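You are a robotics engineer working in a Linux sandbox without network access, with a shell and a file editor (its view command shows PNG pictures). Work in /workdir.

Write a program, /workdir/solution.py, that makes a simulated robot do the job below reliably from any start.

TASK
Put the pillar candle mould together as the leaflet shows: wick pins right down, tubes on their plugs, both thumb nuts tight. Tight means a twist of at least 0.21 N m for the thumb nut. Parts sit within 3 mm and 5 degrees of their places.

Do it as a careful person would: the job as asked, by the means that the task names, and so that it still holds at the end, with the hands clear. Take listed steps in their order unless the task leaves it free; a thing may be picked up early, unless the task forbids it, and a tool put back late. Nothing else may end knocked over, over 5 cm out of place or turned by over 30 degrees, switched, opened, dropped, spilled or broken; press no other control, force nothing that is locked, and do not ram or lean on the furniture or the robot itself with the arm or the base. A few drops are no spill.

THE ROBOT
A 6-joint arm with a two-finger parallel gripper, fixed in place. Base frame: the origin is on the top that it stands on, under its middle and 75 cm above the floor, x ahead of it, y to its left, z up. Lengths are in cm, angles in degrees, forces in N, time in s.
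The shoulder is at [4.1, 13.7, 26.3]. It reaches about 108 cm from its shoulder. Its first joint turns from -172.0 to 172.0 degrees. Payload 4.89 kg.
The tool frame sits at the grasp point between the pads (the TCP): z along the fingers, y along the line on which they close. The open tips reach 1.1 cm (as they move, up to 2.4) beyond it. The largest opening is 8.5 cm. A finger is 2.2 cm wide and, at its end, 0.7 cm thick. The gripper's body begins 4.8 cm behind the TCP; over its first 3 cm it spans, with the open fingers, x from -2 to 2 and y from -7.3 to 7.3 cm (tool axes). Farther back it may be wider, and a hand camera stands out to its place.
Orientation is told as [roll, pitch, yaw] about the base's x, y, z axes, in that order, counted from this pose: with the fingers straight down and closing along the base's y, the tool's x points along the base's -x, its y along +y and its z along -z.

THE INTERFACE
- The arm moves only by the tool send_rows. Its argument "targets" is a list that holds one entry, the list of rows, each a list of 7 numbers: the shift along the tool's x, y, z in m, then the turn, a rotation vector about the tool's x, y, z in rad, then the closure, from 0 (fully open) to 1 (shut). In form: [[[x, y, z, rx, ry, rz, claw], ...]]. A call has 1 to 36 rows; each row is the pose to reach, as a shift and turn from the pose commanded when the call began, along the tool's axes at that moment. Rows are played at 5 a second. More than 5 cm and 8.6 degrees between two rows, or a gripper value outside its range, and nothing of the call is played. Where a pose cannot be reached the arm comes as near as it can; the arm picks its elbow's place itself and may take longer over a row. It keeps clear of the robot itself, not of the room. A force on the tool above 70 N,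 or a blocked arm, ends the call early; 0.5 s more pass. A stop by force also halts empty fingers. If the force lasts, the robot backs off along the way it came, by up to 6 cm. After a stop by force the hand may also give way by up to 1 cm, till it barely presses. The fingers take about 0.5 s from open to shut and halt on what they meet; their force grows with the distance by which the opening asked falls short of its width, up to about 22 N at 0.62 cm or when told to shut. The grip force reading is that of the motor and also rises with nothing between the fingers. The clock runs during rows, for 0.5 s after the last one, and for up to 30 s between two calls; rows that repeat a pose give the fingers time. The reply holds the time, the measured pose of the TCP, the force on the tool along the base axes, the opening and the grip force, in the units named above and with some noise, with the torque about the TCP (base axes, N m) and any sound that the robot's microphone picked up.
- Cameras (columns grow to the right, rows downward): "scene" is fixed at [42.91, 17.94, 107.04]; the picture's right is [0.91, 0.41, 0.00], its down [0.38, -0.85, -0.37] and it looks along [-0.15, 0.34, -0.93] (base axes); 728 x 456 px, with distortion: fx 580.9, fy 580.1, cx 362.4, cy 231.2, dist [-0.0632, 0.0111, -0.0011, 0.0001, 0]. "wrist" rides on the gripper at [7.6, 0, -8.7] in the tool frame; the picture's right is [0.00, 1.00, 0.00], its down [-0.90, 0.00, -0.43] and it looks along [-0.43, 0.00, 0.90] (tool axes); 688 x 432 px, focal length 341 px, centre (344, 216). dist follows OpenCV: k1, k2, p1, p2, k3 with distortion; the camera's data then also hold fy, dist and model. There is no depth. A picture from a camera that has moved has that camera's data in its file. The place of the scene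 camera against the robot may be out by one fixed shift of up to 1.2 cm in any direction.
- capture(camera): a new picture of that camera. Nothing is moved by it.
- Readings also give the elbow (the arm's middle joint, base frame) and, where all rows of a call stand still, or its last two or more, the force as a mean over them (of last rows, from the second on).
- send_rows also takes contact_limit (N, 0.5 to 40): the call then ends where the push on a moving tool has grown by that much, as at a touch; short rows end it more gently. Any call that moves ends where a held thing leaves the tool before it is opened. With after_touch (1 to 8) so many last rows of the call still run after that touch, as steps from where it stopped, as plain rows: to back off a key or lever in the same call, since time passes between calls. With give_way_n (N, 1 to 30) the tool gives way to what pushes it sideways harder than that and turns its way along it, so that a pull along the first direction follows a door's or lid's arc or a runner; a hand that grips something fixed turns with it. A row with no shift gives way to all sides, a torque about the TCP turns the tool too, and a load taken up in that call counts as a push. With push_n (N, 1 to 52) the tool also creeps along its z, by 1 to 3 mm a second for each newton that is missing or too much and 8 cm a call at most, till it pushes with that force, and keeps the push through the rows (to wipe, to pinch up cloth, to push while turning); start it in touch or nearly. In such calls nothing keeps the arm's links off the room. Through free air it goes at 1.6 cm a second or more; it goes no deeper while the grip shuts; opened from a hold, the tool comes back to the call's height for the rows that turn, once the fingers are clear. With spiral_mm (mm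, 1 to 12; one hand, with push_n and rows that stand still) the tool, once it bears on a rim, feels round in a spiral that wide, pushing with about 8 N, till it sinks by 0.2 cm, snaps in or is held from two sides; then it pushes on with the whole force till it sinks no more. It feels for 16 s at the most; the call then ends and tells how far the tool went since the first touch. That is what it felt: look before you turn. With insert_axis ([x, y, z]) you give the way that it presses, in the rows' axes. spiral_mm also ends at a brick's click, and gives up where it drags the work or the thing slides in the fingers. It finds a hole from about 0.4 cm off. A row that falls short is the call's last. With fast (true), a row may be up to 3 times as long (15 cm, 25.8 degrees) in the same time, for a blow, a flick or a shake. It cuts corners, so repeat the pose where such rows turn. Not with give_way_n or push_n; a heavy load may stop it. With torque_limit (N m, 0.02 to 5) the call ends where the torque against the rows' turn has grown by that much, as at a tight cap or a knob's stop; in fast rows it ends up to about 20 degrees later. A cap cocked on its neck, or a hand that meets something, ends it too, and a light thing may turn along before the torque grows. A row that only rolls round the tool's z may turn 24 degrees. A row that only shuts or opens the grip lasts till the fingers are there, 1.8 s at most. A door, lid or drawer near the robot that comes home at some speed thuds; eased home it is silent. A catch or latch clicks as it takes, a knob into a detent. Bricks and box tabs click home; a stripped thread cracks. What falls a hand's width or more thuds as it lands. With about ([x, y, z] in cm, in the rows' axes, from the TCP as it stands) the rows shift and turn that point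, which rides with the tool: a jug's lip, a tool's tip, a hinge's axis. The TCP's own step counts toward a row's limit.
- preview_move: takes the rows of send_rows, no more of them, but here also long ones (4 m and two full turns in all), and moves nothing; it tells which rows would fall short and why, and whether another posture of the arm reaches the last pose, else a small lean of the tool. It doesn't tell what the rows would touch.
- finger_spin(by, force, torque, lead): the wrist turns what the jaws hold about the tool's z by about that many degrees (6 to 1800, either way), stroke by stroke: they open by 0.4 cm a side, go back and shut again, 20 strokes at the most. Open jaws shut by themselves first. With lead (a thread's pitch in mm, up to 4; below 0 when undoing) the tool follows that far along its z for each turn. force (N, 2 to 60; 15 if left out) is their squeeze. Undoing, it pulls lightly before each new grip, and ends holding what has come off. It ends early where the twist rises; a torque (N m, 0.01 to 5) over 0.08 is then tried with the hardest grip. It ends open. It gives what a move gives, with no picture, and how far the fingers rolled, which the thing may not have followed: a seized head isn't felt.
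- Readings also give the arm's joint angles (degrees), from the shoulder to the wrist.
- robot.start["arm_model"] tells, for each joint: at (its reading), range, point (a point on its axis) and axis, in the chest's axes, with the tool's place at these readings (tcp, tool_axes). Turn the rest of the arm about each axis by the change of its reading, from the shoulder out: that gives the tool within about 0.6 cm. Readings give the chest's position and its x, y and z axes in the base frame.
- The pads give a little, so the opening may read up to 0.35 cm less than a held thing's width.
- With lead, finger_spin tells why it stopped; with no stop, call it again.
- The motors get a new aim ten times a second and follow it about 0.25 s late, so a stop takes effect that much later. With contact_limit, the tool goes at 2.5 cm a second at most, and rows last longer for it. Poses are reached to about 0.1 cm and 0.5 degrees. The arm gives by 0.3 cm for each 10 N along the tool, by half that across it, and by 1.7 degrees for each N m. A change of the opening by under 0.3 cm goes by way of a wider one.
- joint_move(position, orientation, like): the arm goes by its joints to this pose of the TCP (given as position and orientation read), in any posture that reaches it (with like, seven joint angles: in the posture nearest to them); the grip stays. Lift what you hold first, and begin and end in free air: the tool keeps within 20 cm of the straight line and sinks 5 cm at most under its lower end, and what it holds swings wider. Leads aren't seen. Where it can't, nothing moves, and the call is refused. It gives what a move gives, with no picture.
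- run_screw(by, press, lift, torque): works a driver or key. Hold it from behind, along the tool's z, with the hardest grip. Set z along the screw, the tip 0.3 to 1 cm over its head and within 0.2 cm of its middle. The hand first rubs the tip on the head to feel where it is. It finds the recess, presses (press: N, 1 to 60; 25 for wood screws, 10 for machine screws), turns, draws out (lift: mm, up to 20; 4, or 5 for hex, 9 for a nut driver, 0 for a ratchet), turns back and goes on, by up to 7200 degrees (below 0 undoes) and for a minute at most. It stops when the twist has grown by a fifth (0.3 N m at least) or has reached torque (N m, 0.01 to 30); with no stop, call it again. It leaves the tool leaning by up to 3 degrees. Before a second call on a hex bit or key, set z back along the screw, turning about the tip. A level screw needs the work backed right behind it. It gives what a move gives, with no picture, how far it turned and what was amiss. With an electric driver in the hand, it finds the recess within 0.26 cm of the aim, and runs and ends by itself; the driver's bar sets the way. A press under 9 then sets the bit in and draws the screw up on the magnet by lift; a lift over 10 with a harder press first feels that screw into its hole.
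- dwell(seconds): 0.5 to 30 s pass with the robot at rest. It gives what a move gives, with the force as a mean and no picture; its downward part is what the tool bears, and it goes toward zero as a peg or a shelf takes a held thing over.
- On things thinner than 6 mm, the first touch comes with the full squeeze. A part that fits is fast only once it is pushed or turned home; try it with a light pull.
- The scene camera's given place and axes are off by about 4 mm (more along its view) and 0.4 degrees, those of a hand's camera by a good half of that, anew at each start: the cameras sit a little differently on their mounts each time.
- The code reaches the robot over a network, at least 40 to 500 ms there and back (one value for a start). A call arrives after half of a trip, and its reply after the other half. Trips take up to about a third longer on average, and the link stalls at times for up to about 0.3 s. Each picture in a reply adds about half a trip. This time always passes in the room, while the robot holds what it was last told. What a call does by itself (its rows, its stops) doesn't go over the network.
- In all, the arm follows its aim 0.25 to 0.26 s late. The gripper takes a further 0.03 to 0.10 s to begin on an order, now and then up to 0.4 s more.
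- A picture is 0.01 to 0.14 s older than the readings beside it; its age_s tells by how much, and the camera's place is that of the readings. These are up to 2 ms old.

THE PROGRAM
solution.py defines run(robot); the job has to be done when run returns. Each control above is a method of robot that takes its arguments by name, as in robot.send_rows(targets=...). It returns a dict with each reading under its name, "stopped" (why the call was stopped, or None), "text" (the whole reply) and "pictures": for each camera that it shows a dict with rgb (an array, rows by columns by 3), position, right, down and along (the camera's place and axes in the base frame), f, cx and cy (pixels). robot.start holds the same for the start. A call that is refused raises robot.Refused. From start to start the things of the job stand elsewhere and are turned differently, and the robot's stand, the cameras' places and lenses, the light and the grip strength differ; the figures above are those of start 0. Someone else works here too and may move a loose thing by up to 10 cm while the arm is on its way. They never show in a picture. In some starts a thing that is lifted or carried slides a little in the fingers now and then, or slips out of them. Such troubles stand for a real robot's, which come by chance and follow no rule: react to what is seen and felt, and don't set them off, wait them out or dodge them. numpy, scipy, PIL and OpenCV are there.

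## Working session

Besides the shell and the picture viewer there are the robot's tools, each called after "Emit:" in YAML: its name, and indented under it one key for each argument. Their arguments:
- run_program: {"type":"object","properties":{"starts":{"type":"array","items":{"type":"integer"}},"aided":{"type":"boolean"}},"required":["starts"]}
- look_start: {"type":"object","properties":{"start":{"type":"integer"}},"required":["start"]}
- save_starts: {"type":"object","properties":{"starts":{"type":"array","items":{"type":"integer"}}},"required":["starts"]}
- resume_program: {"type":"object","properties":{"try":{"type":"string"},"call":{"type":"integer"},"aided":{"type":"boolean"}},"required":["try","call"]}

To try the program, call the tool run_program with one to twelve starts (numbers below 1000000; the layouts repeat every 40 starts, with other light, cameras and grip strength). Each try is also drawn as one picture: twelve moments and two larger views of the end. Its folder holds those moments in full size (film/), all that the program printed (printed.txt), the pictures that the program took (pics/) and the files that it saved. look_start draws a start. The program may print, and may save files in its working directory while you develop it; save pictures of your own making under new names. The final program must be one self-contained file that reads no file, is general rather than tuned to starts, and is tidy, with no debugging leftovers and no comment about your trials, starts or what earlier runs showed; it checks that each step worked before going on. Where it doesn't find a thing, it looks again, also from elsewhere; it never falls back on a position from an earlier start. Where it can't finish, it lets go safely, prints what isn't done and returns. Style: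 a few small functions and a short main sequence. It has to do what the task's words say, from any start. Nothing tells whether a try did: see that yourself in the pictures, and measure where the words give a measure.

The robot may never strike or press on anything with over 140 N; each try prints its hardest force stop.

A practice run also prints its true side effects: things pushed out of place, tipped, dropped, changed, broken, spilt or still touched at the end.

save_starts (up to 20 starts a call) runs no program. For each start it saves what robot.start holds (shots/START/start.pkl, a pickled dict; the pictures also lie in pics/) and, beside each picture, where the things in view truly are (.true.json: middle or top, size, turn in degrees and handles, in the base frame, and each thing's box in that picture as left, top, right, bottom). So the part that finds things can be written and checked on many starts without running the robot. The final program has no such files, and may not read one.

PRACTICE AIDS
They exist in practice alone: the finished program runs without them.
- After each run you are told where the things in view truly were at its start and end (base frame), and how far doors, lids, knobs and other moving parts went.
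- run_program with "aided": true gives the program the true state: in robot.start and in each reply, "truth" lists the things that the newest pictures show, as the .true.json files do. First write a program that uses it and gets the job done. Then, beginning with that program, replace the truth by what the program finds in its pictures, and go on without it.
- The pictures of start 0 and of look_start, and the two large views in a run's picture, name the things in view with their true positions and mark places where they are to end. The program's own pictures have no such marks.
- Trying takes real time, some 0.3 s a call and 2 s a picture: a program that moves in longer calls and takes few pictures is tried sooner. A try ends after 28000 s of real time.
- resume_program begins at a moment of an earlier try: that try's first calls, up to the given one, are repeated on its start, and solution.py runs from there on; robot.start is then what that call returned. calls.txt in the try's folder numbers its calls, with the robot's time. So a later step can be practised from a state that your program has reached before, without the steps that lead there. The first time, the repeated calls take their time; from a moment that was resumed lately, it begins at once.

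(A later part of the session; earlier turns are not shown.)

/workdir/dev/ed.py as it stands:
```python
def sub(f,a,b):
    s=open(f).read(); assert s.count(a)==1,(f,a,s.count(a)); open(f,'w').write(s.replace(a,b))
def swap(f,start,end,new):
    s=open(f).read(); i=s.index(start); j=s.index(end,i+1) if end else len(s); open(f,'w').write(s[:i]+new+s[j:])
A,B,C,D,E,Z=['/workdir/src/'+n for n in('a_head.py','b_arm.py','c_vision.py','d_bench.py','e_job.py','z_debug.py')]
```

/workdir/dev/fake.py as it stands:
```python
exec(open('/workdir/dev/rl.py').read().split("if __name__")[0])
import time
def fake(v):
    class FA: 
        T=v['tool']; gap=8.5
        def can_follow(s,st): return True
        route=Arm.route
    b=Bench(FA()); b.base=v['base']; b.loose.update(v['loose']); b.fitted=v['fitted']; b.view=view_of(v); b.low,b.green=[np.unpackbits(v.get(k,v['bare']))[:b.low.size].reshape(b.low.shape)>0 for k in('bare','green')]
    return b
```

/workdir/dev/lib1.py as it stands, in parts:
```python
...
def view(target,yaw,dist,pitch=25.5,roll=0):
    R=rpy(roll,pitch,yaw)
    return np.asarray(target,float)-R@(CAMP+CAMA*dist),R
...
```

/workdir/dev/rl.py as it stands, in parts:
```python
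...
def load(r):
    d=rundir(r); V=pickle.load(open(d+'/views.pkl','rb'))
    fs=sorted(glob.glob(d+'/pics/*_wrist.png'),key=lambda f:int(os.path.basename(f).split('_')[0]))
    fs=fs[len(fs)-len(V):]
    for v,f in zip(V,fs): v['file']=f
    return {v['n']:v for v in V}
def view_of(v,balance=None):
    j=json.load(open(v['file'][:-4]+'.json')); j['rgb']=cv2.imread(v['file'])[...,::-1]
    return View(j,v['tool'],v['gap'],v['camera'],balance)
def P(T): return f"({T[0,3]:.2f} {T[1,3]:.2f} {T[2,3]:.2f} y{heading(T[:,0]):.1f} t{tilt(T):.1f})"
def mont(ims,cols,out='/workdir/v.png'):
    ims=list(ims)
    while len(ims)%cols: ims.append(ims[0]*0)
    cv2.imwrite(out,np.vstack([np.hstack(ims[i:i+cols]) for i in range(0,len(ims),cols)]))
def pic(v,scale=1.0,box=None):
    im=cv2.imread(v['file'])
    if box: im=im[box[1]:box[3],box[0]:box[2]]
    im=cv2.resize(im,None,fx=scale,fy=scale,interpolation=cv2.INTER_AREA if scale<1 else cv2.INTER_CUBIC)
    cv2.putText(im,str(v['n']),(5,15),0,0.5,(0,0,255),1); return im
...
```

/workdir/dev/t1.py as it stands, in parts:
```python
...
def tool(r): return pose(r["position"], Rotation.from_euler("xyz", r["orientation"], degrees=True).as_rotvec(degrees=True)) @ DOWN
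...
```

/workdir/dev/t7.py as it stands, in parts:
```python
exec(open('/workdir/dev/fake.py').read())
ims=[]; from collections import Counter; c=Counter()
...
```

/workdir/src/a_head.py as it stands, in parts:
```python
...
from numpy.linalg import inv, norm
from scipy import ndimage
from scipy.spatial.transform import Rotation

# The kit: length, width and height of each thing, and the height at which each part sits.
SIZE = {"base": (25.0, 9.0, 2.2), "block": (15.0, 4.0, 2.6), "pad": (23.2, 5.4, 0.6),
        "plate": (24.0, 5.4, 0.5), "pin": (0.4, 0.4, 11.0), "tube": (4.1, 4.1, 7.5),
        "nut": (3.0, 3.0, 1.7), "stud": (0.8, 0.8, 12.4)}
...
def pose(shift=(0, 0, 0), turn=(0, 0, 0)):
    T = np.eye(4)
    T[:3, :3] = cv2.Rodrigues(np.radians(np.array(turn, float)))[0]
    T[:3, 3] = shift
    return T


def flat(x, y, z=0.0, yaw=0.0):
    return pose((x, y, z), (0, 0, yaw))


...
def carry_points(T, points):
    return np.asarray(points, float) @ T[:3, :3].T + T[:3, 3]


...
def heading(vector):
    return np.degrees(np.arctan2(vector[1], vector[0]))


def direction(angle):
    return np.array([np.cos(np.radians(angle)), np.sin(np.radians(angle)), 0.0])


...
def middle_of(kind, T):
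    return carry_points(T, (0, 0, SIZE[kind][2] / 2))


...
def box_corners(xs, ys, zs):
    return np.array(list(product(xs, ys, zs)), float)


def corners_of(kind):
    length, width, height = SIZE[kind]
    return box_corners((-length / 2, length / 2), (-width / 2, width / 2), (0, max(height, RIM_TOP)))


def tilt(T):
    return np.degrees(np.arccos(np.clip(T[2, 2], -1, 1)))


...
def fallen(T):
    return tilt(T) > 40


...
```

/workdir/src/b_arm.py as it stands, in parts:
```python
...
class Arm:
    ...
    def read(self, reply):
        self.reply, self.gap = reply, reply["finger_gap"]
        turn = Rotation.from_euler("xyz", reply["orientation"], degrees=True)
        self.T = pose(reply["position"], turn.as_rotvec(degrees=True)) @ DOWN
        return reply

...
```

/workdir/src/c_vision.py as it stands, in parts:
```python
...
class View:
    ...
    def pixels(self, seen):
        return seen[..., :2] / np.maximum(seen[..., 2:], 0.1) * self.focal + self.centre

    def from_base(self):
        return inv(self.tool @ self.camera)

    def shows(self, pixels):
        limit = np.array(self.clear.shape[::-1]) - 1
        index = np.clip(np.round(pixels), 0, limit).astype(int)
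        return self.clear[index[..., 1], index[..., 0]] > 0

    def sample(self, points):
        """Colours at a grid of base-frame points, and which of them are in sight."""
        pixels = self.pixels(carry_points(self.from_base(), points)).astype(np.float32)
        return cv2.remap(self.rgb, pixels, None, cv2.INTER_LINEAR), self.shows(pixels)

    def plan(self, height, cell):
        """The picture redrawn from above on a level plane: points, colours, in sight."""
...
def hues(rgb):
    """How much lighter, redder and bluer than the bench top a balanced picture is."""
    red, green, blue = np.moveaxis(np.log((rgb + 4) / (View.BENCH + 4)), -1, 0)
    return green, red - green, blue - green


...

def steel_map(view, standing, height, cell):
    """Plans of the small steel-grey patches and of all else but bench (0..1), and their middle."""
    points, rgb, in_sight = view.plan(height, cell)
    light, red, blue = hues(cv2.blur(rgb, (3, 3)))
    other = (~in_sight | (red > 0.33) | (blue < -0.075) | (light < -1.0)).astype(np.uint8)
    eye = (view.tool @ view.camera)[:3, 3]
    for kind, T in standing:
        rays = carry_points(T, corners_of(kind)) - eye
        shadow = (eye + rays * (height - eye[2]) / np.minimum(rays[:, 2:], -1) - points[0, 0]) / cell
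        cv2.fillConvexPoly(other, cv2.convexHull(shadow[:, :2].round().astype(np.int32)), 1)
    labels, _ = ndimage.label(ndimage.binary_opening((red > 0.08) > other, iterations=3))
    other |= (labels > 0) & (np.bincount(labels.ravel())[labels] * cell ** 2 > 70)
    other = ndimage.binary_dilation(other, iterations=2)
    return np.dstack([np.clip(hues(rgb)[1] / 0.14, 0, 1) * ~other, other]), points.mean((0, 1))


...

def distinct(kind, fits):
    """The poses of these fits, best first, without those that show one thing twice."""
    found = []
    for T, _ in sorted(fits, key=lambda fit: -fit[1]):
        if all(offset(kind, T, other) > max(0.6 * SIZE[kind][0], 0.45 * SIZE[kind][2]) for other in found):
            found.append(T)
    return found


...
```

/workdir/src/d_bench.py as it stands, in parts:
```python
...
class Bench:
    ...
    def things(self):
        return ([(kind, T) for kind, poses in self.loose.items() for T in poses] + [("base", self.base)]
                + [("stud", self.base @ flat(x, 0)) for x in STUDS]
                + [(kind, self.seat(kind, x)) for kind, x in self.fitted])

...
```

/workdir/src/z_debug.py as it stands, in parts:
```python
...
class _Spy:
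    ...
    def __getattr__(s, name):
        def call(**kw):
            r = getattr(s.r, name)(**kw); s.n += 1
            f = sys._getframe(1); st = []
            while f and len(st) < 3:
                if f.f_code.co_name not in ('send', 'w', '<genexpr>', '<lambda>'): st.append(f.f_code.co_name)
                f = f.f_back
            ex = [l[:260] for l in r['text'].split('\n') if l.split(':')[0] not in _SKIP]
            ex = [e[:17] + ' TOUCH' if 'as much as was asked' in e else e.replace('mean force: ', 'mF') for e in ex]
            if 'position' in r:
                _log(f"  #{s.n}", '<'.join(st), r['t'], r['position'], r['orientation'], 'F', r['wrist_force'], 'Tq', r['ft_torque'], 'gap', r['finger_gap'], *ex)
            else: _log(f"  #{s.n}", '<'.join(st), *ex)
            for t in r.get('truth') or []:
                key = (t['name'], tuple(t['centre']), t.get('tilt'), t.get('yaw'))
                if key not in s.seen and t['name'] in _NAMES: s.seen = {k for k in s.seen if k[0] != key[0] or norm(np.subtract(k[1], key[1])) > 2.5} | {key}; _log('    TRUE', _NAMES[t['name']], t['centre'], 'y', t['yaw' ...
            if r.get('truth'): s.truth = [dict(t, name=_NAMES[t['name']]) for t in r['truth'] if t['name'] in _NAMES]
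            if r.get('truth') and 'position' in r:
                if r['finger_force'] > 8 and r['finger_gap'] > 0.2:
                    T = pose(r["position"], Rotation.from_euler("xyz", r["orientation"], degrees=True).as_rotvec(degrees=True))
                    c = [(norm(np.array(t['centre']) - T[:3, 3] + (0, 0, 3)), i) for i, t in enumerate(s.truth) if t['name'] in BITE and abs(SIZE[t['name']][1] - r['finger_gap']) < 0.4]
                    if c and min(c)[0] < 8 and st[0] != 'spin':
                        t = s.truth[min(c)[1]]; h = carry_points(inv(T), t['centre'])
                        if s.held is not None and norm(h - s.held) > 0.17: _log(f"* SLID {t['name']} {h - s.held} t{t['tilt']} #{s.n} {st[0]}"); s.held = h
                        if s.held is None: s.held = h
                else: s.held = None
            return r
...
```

Emit:
run_program:
  starts: [21,7,12,19,20]
  aided: true

```text
start 21: the program ran to its end; ended at 418 s after 221 calls; force stops 0; side effects: none; picture: runs/026_start21/film.png
truly, at the start (base frame, cm): red sealing pad middle [2.3, 36.2, 1.9], turned 115.0 degrees; blue pouring plate middle [-14.9, 36.0, 1.3], turned -46.0 degrees; wick pin middle [42.6, 76.2, 6.1], turned 83.0 degrees; mould tube middle [43.8, 57.8, 3.8], turned 115.0 degrees; wick pin middle [37.6, 76.8, 6.1], turned 83.0 degrees; mould tube middle [30.6, 66.9, 3.8], turned 64.0 degrees; wick pin middle [32.7, 77.5, 6.1], turned 83.0 degrees; mould tube middle [21.0, 86.2, 3.8], turned -53.0 degrees; thumb nut middle [5.8, 55.5, 0.9], turned -8.0 degrees; thumb nut middle [18.6, 67.0, 0.9], turned 144.0 degrees; plate rest middle [-2.0, 34.2, 0.6], turned 25.0 degrees; leaflet middle [-0.7, 70.7, 13.3], turned 44.0 degrees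; mould base middle [19.0, 51.2, 6.2], turned 45.0 degrees
truly, at the end (base frame, cm): red sealing pad middle [19.0, 51.1, 2.9], turned 45.0 degrees; blue pouring plate middle [-14.9, 36.1, 1.3], turned -47.0 degrees; wick pin middle [23.2, 55.4, 6.1], turned 88.0 degrees; mould tube middle [43.8, 57.8, 3.8], turned 115.0 degrees; wick pin middle [14.7, 47.0, 6.1], turned 165.0 degrees; mould tube middle [30.6, 66.9, 3.8], turned 64.0 degrees; mould tube middle [21.0, 86.2, 3.8], turned -53.0 degrees; thumb nut middle [5.8, 55.5, 0.9], turned -8.0 degrees; thumb nut middle [18.6, 67.0, 0.9], turned 144.0 degrees; mould base middle [19.0, 51.2, 6.2], turned 45.0 degrees; leaflet middle [-0.7, 70.7, 13.3], turned 44.0 degrees; pin block middle [37.6, 76.8, 1.3], turned 82.0 degrees; plate rest middle [-2.0, 34.2, 0.6], turned 25.0 degrees; ivory pillar candle middle [16.1, 96.4, 3.4], turned 45.0 degrees
Trying again: TEST RELEASE.
Trying again: TEST RELEASE.
Trying again: TEST RELEASE.

start 7: the program ran to its end; ended at 6428 s after 3346 calls; force stops 0; side effects: none; picture: runs/026_start7/film.png
truly, at the start (base frame, cm): red sealing pad middle [22.0, -25.0, 1.9], turned -6.0 degrees; blue pouring plate middle [22.9, -15.5, 1.9], turned -6.0 degrees; wick pin middle [16.4, -85.4, 6.1], turned -84.0 degrees; mould tube middle [4.2, -59.4, 3.8], turned -168.0 degrees; wick pin middle [21.4, -84.9, 6.1], turned -84.0 degrees; mould tube middle [28.0, -74.6, 3.8], turned -9.0 degrees; wick pin middle [26.3, -84.3, 6.1], turned -84.0 degrees; mould tube middle [36.3, -76.3, 3.8], turned 52.0 degrees; thumb nut middle [37.2, -52.3, 0.9], turned 73.0 degrees; thumb nut middle [34.0, -66.4, 0.9], turned 162.0 degrees; leaflet middle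 [53.2, -49.6, 13.3], turned -90.0 degrees; plate rest middle [22.5, -20.2, 0.6], turned -96.0 degrees; mould base middle [22.8, -49.6, 6.2], turned -90.0 degrees
truly, at the end (base frame, cm): red sealing pad middle [22.9, -49.6, 2.9], turned -90.0 degrees; wick pin middle [16.2, -86.9, 2.8], turned -16.0 degrees; mould tube middle [4.2, -59.4, 3.8], turned -168.0 degrees; wick pin middle [22.8, -43.6, 6.1], turned -15.0 degrees; mould tube middle [28.0, -74.6, 3.8], turned -9.0 degrees; wick pin middle [22.7, -49.5, 6.1], turned 149.0 degrees; mould tube middle [36.3, -76.3, 3.8], turned 52.0 degrees; thumb nut middle [37.2, -52.3, 0.9], turned 73.0 degrees; thumb nut middle [34.0, -66.4, 0.9], turned 162.0 degrees; pin block middle [21.4, -84.8, 1.3], turned -84.0 degrees; mould base middle [22.8, -49.6, 6.2], turned -90.0 degrees; ivory pillar candle middle [54.8, -86.1, 3.4], turned -90.0 degrees; ivory pillar candle middle [56.8, -79.6, 3.4], turned -90.0 degrees
Trying again: the arm did not get there (stopped in row 4: the held thing left the tool; the commanded pose is now the measured one).
Trying again: TEST RELEASE.
Trying again: TEST RELEASE.
Trying again: the place is out of reach.
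Trying again: TEST RELEASE.
Trying again: the pin is not in the fingers.
Trying again: the pin was never where it had been seen.
Trying again: the pin was never where it had been seen.
Trying again: the pin is not in the fingers.
Trying again: the pin was never where it had been seen.
!! TROUBLE in pick the arm did not get there (stopped in row 4: the held thing left the tool; the commanded pose is now the measured one)
!! TROUBLE in choose_grasp the place is out of reach
!! TROUBLE in pick the pin is not in the fingers
!! TROUBLE in locate the pin was never where it had been seen
!! TROUBLE in locate the pin was never where it had been seen
!! TROUBLE in pick the pin is not in the fingers
!! TROUBLE in locate the pin was never where it had been seen
!! ENDED the pin could not be fitted

start 12: the program ran to its end; ended at 429 s after 240 calls; force stops 0; side effects: none; picture: runs/026_start12/film.png
truly, at the start (base frame, cm): red sealing pad middle [5.7, 34.5, 1.9], turned 139.0 degrees; blue pouring plate middle [-13.0, 25.2, 0.7], turned -1.0 degrees; wick pin middle [39.0, 80.8, 6.1], turned 31.0 degrees; mould tube middle [47.1, 52.4, 3.8], turned -48.0 degrees; wick pin middle [36.4, 85.1, 6.1], turned 31.0 degrees; mould tube middle [34.9, 74.6, 3.8], turned 77.0 degrees; wick pin middle [33.9, 89.4, 6.1], turned 31.0 degrees; mould tube middle [35.4, 62.6, 3.8], turned 22.0 degrees; thumb nut middle [12.6, 58.2, 0.9], turned -152.0 degrees; thumb nut middle [18.3, 66.1, 0.9], turned -1.0 degrees; leaflet middle [-2.5, 72.3, 13.3], turned 44.0 degrees; mould base middle [19.0, 51.2, 6.2], turned 45.0 degrees; plate rest middle [2.6, 31.0, 0.6], turned 49.0 degrees
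truly, at the end (base frame, cm): red sealing pad middle [18.9, 51.1, 2.9], turned -135.0 degrees; blue pouring plate middle [-13.0, 25.2, 0.7], turned -1.0 degrees; wick pin middle [18.9, 51.1, 6.1], turned 15.0 degrees; mould tube middle [47.1, 52.4, 3.8], turned -48.0 degrees; wick pin middle [14.8, 46.8, 6.1], turned 90.0 degrees; mould tube middle [34.9, 74.6, 3.8], turned 77.0 degrees; wick pin middle [23.2, 55.5, 6.1], turned 91.0 degrees; mould tube middle [35.4, 62.6, 3.8], turned 22.0 degrees; thumb nut middle [12.6, 58.2, 0.9], turned -152.0 degrees; thumb nut middle [18.3, 66.1, 0.9], turned -1.0 degrees; mould base middle [19.0, 51.2, 6.2], turned 45.0 degrees; leaflet middle [-2.5, 72.3, 13.3], turned 44.0 degrees; pin block middle [36.3, 85.2, 1.3], turned 31.0 degrees; plate rest middle [2.6, 31.0, 0.6], turned 49.0 degrees; ivory pillar candle middle [16.1, 96.4, 3.4], turned 45.0 degrees
Trying again: TEST RELEASE.
Trying again: TEST RELEASE.
Trying again: the pin is not in the fingers.
Trying again: TEST RELEASE.
!! TROUBLE in pick the pin is not in the fingers

start 19: the program ran to its end; ended at 584 s after 270 calls; force stops 0; side effects: none; picture: runs/026_start19/film.png
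truly, at the start (base frame, cm): red sealing pad middle [11.4, -46.4, 0.7], turned 112.0 degrees; blue pouring plate middle [40.2, -7.4, 1.8], turned -141.0 degrees; wick pin middle [28.0, -75.9, 6.1], turned -108.0 degrees; mould tube middle [17.0, -65.5, 3.8], turned -122.0 degrees; wick pin middle [32.7, -77.5, 6.1], turned -108.0 degrees; mould tube middle [27.3, -60.0, 3.8], turned -23.0 degrees; wick pin middle [37.5, -79.0, 6.1], turned -108.0 degrees; mould tube middle [46.7, -66.8, 3.8], turned 79.0 degrees; thumb nut middle [41.3, -42.4, 0.9], turned -120.0 degrees; thumb nut middle [36.3, -36.2, 0.9], turned -179.0 degrees; leaflet middle [58.2, -39.6, 13.3], turned -90.0 degrees; plate rest middle [30.8, -14.3, 0.6], turned -90.0 degrees; mould base middle [27.8, -39.6, 6.2], turned -90.0 degrees
truly, at the end (base frame, cm): red sealing pad middle [27.8, -39.6, 2.9], turned 90.0 degrees; blue pouring plate middle [40.2, -7.4, 1.8], turned -141.0 degrees; wick pin middle [27.7, -39.5, 6.1], turned -149.0 degrees; mould tube middle [17.0, -65.5, 3.8], turned -122.0 degrees; mould tube middle [27.3, -60.0, 3.8], turned -23.0 degrees; wick pin middle [28.0, -45.8, 6.1], turned -105.0 degrees; mould tube middle [46.7, -66.8, 3.8], turned 79.0 degrees; thumb nut middle [41.3, -42.4, 0.9], turned -120.0 degrees; thumb nut middle [36.3, -36.2, 0.9], turned -179.0 degrees; mould base middle [27.8, -39.6, 6.2], turned -90.0 degrees; leaflet middle [58.2, -39.6, 13.3], turned -90.0 degrees; plate rest middle [30.8, -14.3, 0.6], turned -90.0 degrees; pin block middle [32.8, -77.5, 1.3], turned -108.0 degrees; ivory pillar candle middle [61.8, -69.6, 3.4], turned -90.0 degrees
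Trying again: TEST RELEASE.
Trying again: TEST RELEASE.
Trying again: the pin does not go down.
Trying again: TEST RELEASE.
!! TROUBLE in insert the pin does not go down

start 20: the program ran to its end; ended at 498 s after 301 calls; force stops 0; side effects: none; picture: runs/026_start20/film.png
truly, at the start (base frame, cm): red sealing pad middle [41.0, 5.3, 1.9], turned -124.0 degrees; blue pouring plate middle [20.6, 13.6, 0.7], turned 2.0 degrees; wick pin middle [73.5, -41.5, 6.1], turned -35.0 degrees; mould tube middle [52.6, -29.9, 3.8], turned 113.0 degrees; wick pin middle [76.4, -37.5, 6.1], turned -35.0 degrees; mould tube middle [68.7, -30.9, 3.8], turned 104.0 degrees; wick pin middle [79.3, -33.4, 6.1], turned -35.0 degrees; mould tube middle [82.3, -20.9, 3.8], turned 158.0 degrees; thumb nut middle [57.3, -6.5, 0.9], turned -77.0 degrees; thumb nut middle [74.2, -24.1, 0.9], turned 126.0 degrees; mould base middle [51.2, -11.9, 6.2], turned -45.0 degrees; pin block middle [76.4, -37.3, 1.3], turned -36.0 degrees
truly, at the end (base frame, cm): red sealing pad middle [51.2, -11.8, 2.9], turned -45.0 degrees; blue pouring plate middle [20.6, 13.6, 0.7], turned 2.0 degrees; wick pin middle [51.2, -11.7, 6.1], turned -180.0 degrees; mould tube middle [52.6, -29.9, 3.8], turned 113.0 degrees; wick pin middle [47.0, -7.6, 6.1], turned 15.0 degrees; mould tube middle [68.7, -30.9, 3.8], turned 104.0 degrees; wick pin middle [77.4, -37.1, 2.8], turned -10.0 degrees; mould tube middle [82.3, -20.9, 3.8], turned 158.0 degrees; thumb nut middle [57.3, -6.5, 0.9], turned -77.0 degrees; thumb nut middle [74.2, -24.1, 0.9], turned 126.0 degrees; pin block middle [76.3, -37.2, 1.3], turned -35.0 degrees; ivory pillar candle middle [99.6, -15.0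, 3.4], turned -45.0 degrees; ivory pillar candle middle [96.5, -9.0, 3.4], turned -45.0 degrees; ivory pillar candle middle [106.0, -17.8, 3.4], turned -45.0 degrees; mould base middle [51.2, -11.9, 6.2], turned -45.0 degrees
Trying again: the pin slid in the fingers.
Trying again: TEST RELEASE.
Trying again: TEST RELEASE.
Trying again: the pin is not in the fingers.
Trying again: the pin is not in the fingers.
Trying again: the pin is not in the fingers.
Trying again: the pin is not in the fingers.
Trying again: the pin is not in the fingers.
Trying again: the pin is not in the fingers.
Trying again: the pin is not in the fingers.
!! TROUBLE in pick the pin slid in the fingers
!! TROUBLE in pick the pin is not in the fingers
!! TROUBLE in pick the pin is not in the fingers
!! TROUBLE in pick the pin is not in the fingers
!! TROUBLE in pick the pin is not in the fingers
!! TROUBLE in pick the pin is not in the fingers
!! TROUBLE in pick the pin is not in the fingers
!! TROUBLE in pick the pin is not in the fingers
!! ENDED the pin could not be fitted
```

```bash
cd /workdir; ./sm 026 | sed 's/BAD pin #[0-9]* [-0-9.]* //g'; for d in runs/026*; do echo $d; grep -A4 "set_gap<insert" $d/log.txt | grep "TRUE pin"; done
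```

```text
== 026_start12:  0.44 pad; -0.02 pressed -0.06 inhand pin [ 2.27 0. -9.68][ 0. -13.9 0. ] d1.16 #105 0.02 0.01 laid pin #134 -0.00 !! TROUBLE in pick the pin is not in the fingers 0.01 0.04 pressed -0.05 0.01 0.02 -0.94 pressed -0.02
== 026_start19:  0.04 pad; -0.03 pressed -0.08 0.02 1.14 1.14 1.15 SLID pin [ 0.1 0.13 -0.07] t2 #146 lower_to 1.11 SLID pin [-0.17 -0.09 0.16] t1 #149 feel 1.12 SLID pin [ 0.16 -0.03 -0.09] t2 #155 settle SLID pin [ 0.07 -0.11 -0.11] t4 #157 lower_to 1.10 SLID pin [-0.11 0.28 0.12] t3 #160 feel 1.12 SLID pin [-0.17 -0.21 0.05] t2 #165 feel 1.09 SLID pin [ 0.19 0.1 -0.18] t3 #170 feel 1.11 SLID pin [-0.15 0.08 0.23] t3 #175 feel 1.09 !! TROUBLE in insert the pin does not go down 0.03 laid pin #188 0.02 -0.02 pressed -0.06 0.02 0.03 -0.74 pressed -0.04
== 026_start20:  0.50 pad; SLID pin [-0.01 0.02 -2.97] t2 #58 follow inhand pin [ -0.03 0. -12.25][0. 0.2 0. ] d3.48 #59 !! TROUBLE in pick the pin slid in the fingers -0.57 -0.17 pressed -0.06 0.02 -0.01 laid pin #159 0.01 0.01 pressed -0.02 !! TROUBLE in pick the pin is not in the fingers !! TROUBLE in pick the pin is not in the fingers !! TROUBLE in pick the pin is not in the fingers !! TROUBLE in pick the pin is not in the fingers !! TROUBLE in pick the pin is not in the fingers !! TROUBLE in pick the pin is not in the fingers !! TROUBLE in pick the pin is not in the fingers !! ENDED the pin could not be fitted
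== 026_start21:  0.53 pad; -0.04 pressed -0.07 -0.02 0.04 pressed -0.05 0.03 -0.02 laid pin #168 -0.00 0.02 0.04 pressed -0.05
== 026_start7: !! TROUBLE in pick the arm did not get there (stopped in row 4: the held thing left the tool) 0.68 pad; 0.01 pressed -0.08 0.02 0.01 laid pin #151 0.01 0.06 pressed -0.07 !! TROUBLE in choose_grasp the place is out of reach 0.02 !! TROUBLE in pick the pin is not in the fingers !! TROUBLE in locate the pin was never where it had been seen !! TROUBLE in locate the pin was never where it had been seen !! TROUBLE in pick the pin is not in the fingers !! TROUBLE in locate the pin was never where it had been seen !! ENDED the pin could not be fitted
runs/026_start12
    TRUE pin [45.4, 81.5, 0.2] y 67.0 t 90 [-0.1, 0.5]
    TRUE pin [40.8, 92.3, 0.2] y 102.0 t 90 [-0.1, 0.5]
    TRUE pin [41.0, 91.5, 0.2] y 100.0 t 90 [-0.1, 0.5]
runs/026_start19
    TRUE pin [20.9, -77.7, 0.2] y -59.0 t 90 [0.0, 0.4]
    TRUE pin [31.9, -82.8, 0.8] y -111.0 t 90 [0.5, 1.0]
    TRUE pin [31.8, -83.3, 0.2] y -111.0 t 90 [0.0, 0.4]
    TRUE pin [33.0, -84.9, 0.2] y -112.0 t 90 [0.0, 0.4]
runs/026_start20
    TRUE pin [77.5, -37.2, 2.8] y -10.0 t 90 [2.6, 3.0]
    TRUE pin [69.0, -39.7, 0.3] y -161.0 t 89 [-0.1, 0.6]
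    TRUE pin [69.0, -39.7, 0.2] y -161.0 t 90 [0.0, 0.4]
runs/026_start21
    TRUE pin [37.4, 81.8, 0.2] y -92.0 t 90 [0.0, 0.5]
    TRUE pin [37.4, 81.8, 0.2] y -93.0 t 90 [0.0, 0.4]
    TRUE pin [47.8, 74.1, 0.2] y 107.0 t 90 [-0.1, 0.5]
    TRUE pin [54.7, 49.1, 0.2] y 90.0 t 90 [-0.1, 0.5]
runs/026_start7
    TRUE pin [16.4, -85.4, 6.1] y -84.0 t 1 [0.6, 11.6]
    TRUE pin [20.8, -89.6, 0.2] y 117.0 t 90 [-0.1, 0.5]
    TRUE pin [15.6, -91.0, 1.7] y 51.0 t 107 [-0.1, 3.6]
    TRUE pin [16.2, -86.9, 2.8] y -16.0 t 90 [2.5, 3.1]
```

```bash
cd /workdir && python - <<'EOF'
exec(open('/workdir/dev/ed.py').read())
sub(Z,"            r = getattr(s.r, name)(**kw); s.n += 1\n","            if s.n > 800: raise RuntimeError('too many calls')\n            r = getattr(s.r, name)(**kw); s.n += 1\n")
exec(open('/workdir/dev/fake.py').read())
ims=[];ims2=[]
for r in('026_start20','026_start7'):
    V=load(r); last=None; k=0
    for n,x in V.items():
        if n>700: break
        for t in x['truth']:
            if t['name']=='pin' and 1<t['centre'][2]<4:
                w=view_of(x); q=carry_points(w.from_base(),t['centre']); p=w.pixels(q)
                if last is not None and norm(q-last)<3 or not(100<p[0]<588 and 80<p[1]<352): continue
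                last=q; k+=1
                if k>6: continue
                b=[int(p[0])-100,int(p[1])-80,int(p[0])+100,int(p[1])+80]
                print(r,n,t['centre'],t['tilt'],norm(q).round(),x['by'])
                ims.append(pic(x,1.0,b)); l,re_,bl=hues(w.rgb); f=np.clip((re_+bl)/0.3*128+100,0,255).astype('uint8')[b[1]:b[3],b[0]:b[2]]; ims.append(cv2.cvtColor(f,cv2.COLOR_GRAY2BGR))
mont(ims,6)
EOF
```

```text
026_start20 92 [77.5, -37.2, 2.8] 90 31.0 look_at
026_start20 95 [77.5, -37.2, 2.8] 90 24.0 find_again
026_start20 102 [77.4, -37.1, 2.8] 90 20.0 see_in_hand
026_start20 122 [77.4, -37.1, 2.8] 90 26.0 find_again
026_start20 128 [77.4, -37.1, 2.8] 90 21.0 see_in_hand
026_start20 136 [77.4, -37.1, 2.8] 90 32.0 look_at
026_start7 130 [15.6, -91.0, 1.7] 107 34.0 look_at
026_start7 133 [15.6, -91.0, 1.7] 107 23.0 find_again
026_start7 141 [15.6, -91.0, 1.7] 107 16.0 see_in_hand
026_start7 141 [20.8, -89.5, 3.3] 90 12.0 see_in_hand
026_start7 151 [15.6, -91.0, 1.7] 107 32.0 look_at
026_start7 154 [15.6, -91.0, 1.7] 107 27.0 find_again
```

View /workdir/v.png

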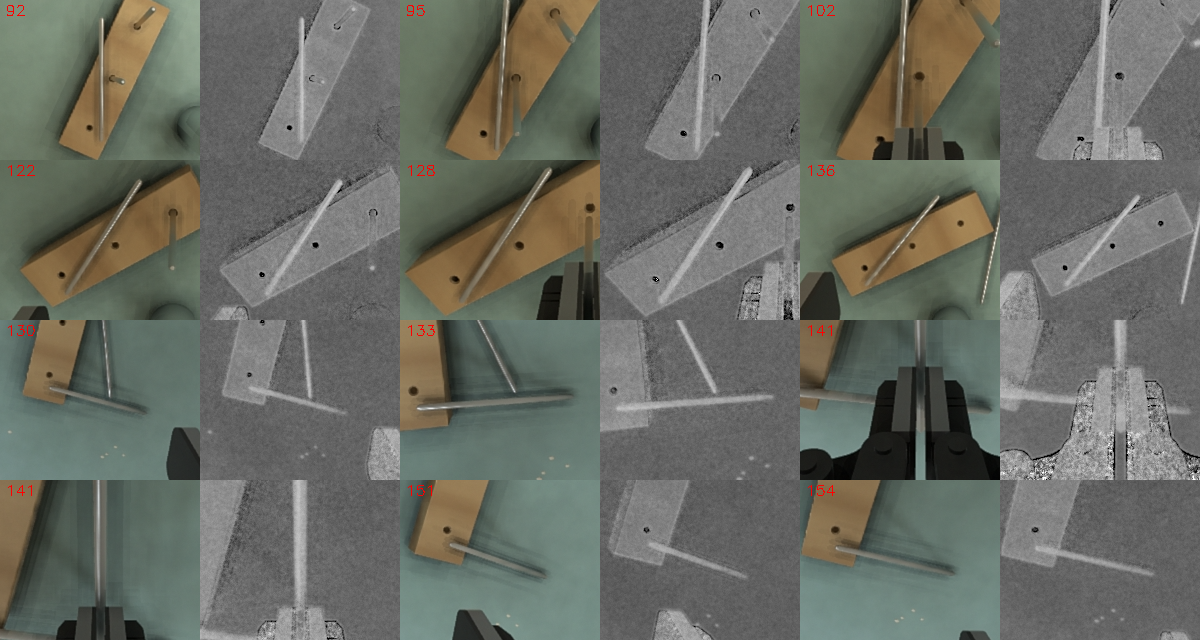

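```bash
cd /workdir && cat > /tmp/e.py <<'EOF'
exec(open('dev/ed.py').read())
swap(C,'def steel_map(','def distinct(','''def hidden_by(view, things, points):
    """Which points of a plan lie behind these things."""
    eye, mask = (view.tool @ view.camera)[:3, 3], np.zeros(points.shape[:2], np.uint8)
    for kind, T in things:
        rays = carry_points(T, corners_of(kind)) - eye
        shadow = eye + rays * (points[0, 0] - eye)[2] / np.minimum(rays[:, 2:], -1) - points[0, 0]
        cells = shadow[:, :2] / (points[1, 1] - points[0, 0])[:2]
        cv2.fillConvexPoly(mask, cv2.convexHull(cells.round().astype(np.int32)), 1)
    return mask > 0


def steeliness(rgb):
    """About 1 for bare steel, and about 0 for both the bench and wood."""
    _, red, blue = hues(rgb)
    return (red + 1.25 * blue) / 0.17


def steel_lines(rgb, hidden):
    """Maps (0..1) of the thin steel lines in a plan, and of what no pin would lie beside."""
    ground = ndimage.grey_opening(cv2.blur(steeliness(rgb), (3, 3)), (7, 7))
    return np.dstack([np.clip(steeliness(rgb) - ground, 0, 1) * ~hidden, 0.7 * (ground > 0.8)])


def steel_patches(rgb, hidden):
    """Maps (0..1) of the small steel-grey patches in a plan, and of all else but bench."""
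    light, red, blue = hues(cv2.blur(rgb, (3, 3)))
    other = hidden | (red > 0.33) | (blue < -0.075) | (light < -1.0)
    labels, _ = ndimage.label(ndimage.binary_opening((red > 0.08) > other, iterations=3))
    other |= (labels > 0) & (np.bincount(labels.ravel())[labels] > 4000)
    other = ndimage.binary_dilation(other, iterations=2)
    return np.dstack([np.clip(hues(rgb)[1] / 0.14, 0, 1) * ~other, 0.2 * other])


def lying(view, kind, standing, cell=0.13):
    """Poses of the tubes or pins that lie on their side among these standing things, best first."""
    _, width, length = SIZE[kind]
    points, rgb, in_sight = view.plan(0.7 * width, cell)
    if kind == "pin":
        standing = [thing for thing in standing if thing[0] in ("stud", "pin")]
    hidden = ~in_sight | hidden_by(view, standing, points)
    maps = (steel_lines if kind == "pin" else steel_patches)(rgb, hidden).astype(np.float32)
    size, aside, fits = maps.shape[1::-1], round((width / 2 + 0.35) / cell), []
    centre, middle = (np.array(size) - 1) / 2, points.mean((0, 1))
    for yaw in range(0, 180, 2):
        turned = cv2.warpAffine(maps, cv2.getRotationMatrix2D(centre, yaw, 1), size)
        bar = cv2.blur(turned[..., 0], (round(length / cell), round(width / cell)))
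        strip = cv2.blur(turned[..., 0] + turned[..., 1], (round(length / cell), 3))
        _, match, _, spot = cv2.minMaxLoc(bar - np.maximum(*(np.roll(strip, n, 0) for n in (aside, -aside))))
        x, y = (spot - centre) * cell
        if match > (0.42 if kind == "pin" else 0.55):
            fits.append((flat(*middle[:2], width / 2, yaw) @ pose((x + length / 2, y, 0), (0, -90, 0)), match))
    return distinct(kind, fits)


def pin_contrast(view, pin):
    """How clearly a steel line shows along a pin (0..1)."""
    across = np.cross(pin[:3, 2], (view.tool @ view.camera - pin)[:3, 3])
    line = carry_points(pin, box_corners([0], [0], np.linspace(0, SIZE["pin"][2], 56)))
    rgb, in_sight = view.sample(line[:, None] + np.outer((-0.5, 0.5, -0.15, 0, 0.15), across / norm(across)))
    level = steeliness(rgb)
    return (np.tanh(np.maximum(level[:, 2:].mean(1) - level[:, :2].max(1), 0)) * in_sight.all(1)).mean()


def triangulate_pin(views, seen):
    """The pose of a fallen pin that the first view shows as if it lay on the bench, and how well it fits."""
    eye = (views[0].tool @ views[0].camera)[:3, 3]
    rays = carry_points(seen, [(0, 0, 0), (0, 0, SIZE["pin"][2])]) - eye

    def placed(values):
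        """The pin with its ends raised and moved sideways, and slid along itself, by these amounts."""
        foot, head = eye + rays * (1 + values[:2, None] / rays[:, 2:]) + np.outer(values[2:4], seen[:3, 1])
        lean = heading((head[2] - foot[2], norm((head - foot)[:2])))
        return (flat(*(foot + head) / 2, heading(head - foot)) @ pose(turn=(0, lean, 0))
                @ flat(0, 0, values[4] - SIZE["pin"][2] / 2))

    def misfit(values):
        return -sum(pin_contrast(view, placed(values)) for view in views)
    values = min(np.array(list(product(*[np.arange(0, 7.1, 0.5)] * 2, [0], [0], [0]))), key=misfit)
    for step in (0.5, 0.2):
        simplex = np.vstack([values, values + step * np.diag((1, 1, 0.3, 0.3, 1))])
        values = minimize(misfit, values, method="Nelder-Mead", options={"initial_simplex": simplex, "maxfev": 200}).x
    pin = placed(values)
    return seen if values[:2].max() < 0.6 else pin, min(pin_contrast(view, pin) for view in views)


''')
sub(A,'from scipy import ndimage\n','from scipy import ndimage\nfrom scipy.optimize import minimize\n')
EOF
python /tmp/e.py; cat > dev/t9.py <<'EOF'
exec(open('/workdir/dev/fake.py').read())
from collections import Counter; c=Counter(); ims=[]
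_d=distinct; M={}
def distinct(kind,fits):
    r=_d(kind,fits)
    for T,m in fits: M[id(T)]=m
    return r
for r in sys.argv[1:]:
    V=load(r); L=[]
    for n,x in V.items():
        if n>420 or x['by']=='see_in_hand' or n<20: continue
        b=fake(x); w=b.view; t0=time.time()
        D=lying(w,'pin',[(k,T) for k,T in b.things() if not fallen(T)]); c['time']+=time.time()-t0; c['views']+=1
        px=lambda p: w.pixels(carry_points(w.from_base(),p))
        tr=[t for t in x['truth'] if t['name']=='pin' and 40<t['tilt']<140]
        for T in D:
            if not any(norm(px(middle_of('pin',T))-px(t['centre']))<25 for t in tr):
                print('FALSE',r,n,P(T),round(M[id(T)],2)); p=np.clip(px(middle_of('pin',T)),80,(607,351)); ims.append(pic(x,1,[int(p[0])-80,int(p[1])-80,int(p[0])+80,int(p[1])+80]))
        for t in tr:
            a=5*direction(t['yaw']+90)
            if not w.shows(px(np.array([t['centre']+a*s for s in(-1,-.5,0,.5,1)]))).all(): continue
            m=[T for T in D if norm(px(middle_of('pin',T))-px(t['centre']))<25]
            c[(t['centre'][2],round(M[id(m[0])],1) if m else 0)]+=1
            if m: L.append((n,w,m[0],t))
    done=0
    for n,w,T,t in L:
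        if w.tool[2,3]>17: continue
        for n2,w2,T2,t2 in L:
            bl=abs(((w2.tool@w2.camera)-(w.tool@w.camera))[:3,3]@T[:3,1])
            if norm(np.subtract(t['centre'],t2['centre']))<0.2 and 5<bl<12 and w2.tool[2,3]<21 and done<7:
                t0=time.time(); Q,m=triangulate_pin([w,w2],T); done+=1
                print(r,n,n2,'bl%.0f'%bl,t['centre'][2],t['tilt'],middle_of('pin',Q)-t['centre'],round(tilt(Q),1),round((heading(Q[:,2])-t['yaw'])%180-90,1),round(m,2),round(time.time()-t0,2)); break
print(sorted(c.items(),key=str))
if ims: mont(ims[:21],7)
EOF
python dev/t9.py 026_start7 026_start20 026_start12 026_start19
```

```text
026_start7 90 116 bl10 0.2 90 [ 0.03 -0.03  0.  ] 90.0 -1.0 0.57 0.21
026_start7 116 90 bl10 0.2 90 [-0.04 -0.05  0.  ] 90.0 -1.0 0.57 0.22
026_start7 154 151 bl7 1.7 107 [-0.02  0.04  0.18] 107.8 -50.9 0.5 0.22
026_start7 154 151 bl10 0.2 90 [-0.06  0.05  0.  ] 90.0 0.0 0.62 0.21
026_start7 157 154 bl11 0.2 90 [-0.02 -0.    0.  ] 90.0 0.0 0.62 0.21
026_start7 184 154 bl8 1.7 107 [-0.04 -0.05  0.08] 108.6 -51.2 0.51 0.19
026_start7 211 154 bl8 1.7 107 [-0.03 -0.    0.15] 108.3 -51.0 0.51 0.21
FALSE 026_start20 20 (-1.49 43.18 0.20 y140.0 t90.0) 0.42
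026_start20 95 139 bl8 2.8 90 [-0.03  0.03 -0.21] 88.5 -0.0 0.69 0.22
026_start20 139 95 bl8 2.8 90 [ 0.1   0.11 -0.19] 88.6 -0.0 0.69 0.22
026_start20 215 139 bl12 2.8 90 [-0.01 -0.    0.02] 89.6 0.2 0.65 0.21
026_start20 228 139 bl11 2.8 90 [ 0.02 -0.01 -0.05] 89.6 0.2 0.66 0.22
026_start20 240 139 bl11 2.8 90 [ 0.   -0.01  0.  ] 89.1 0.0 0.68 0.21
026_start20 253 139 bl11 2.8 90 [-0.03 -0.09  0.07] 89.6 0.2 0.67 0.23
026_start20 266 139 bl11 2.8 90 [0.   0.01 0.02] 89.7 0.2 0.68 0.21
FALSE 026_start12 20 (-36.45 -0.85 0.20 y42.0 t90.0) 0.44
026_start12 116 97 bl7 0.2 90 [0.02 0.   0.  ] 90.0 1.0 0.58 0.21
026_start12 116 179 bl12 0.2 90 [-0.02 -0.01  0.  ] 90.0 0.0 0.6 0.22
026_start12 179 116 bl12 0.2 90 [-0.06 -0.03  0.  ] 90.0 0.0 0.6 0.21
FALSE 026_start19 20 (39.42 29.48 0.20 y174.0 t90.0) 0.6
FALSE 026_start19 20 (29.49 40.42 0.20 y92.0 t90.0) 0.48
026_start19 69 113 bl8 0.2 90 [-0.81 -0.45  0.  ] 90.0 -1.0 0.49 0.21
026_start19 113 69 bl8 0.2 90 [-0.44 -0.23 -0.  ] 96.2 -1.1 0.5 0.2
[('time', 56.275630950927734), ('views', 152), ((0.2, 0.5), 1), ((0.2, 0.6), 11), ((0.2, 0.7), 24), ((0.2, 0.8), 1), ((1.7, 0.4), 1), ((1.7, 0.5), 2), ((1.7, 0.6), 1), ((1.7, 0.7), 3), ((2.8, 0.6), 3), ((2.8, 0.7), 16), ((2.8, 0.8), 21)]
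```

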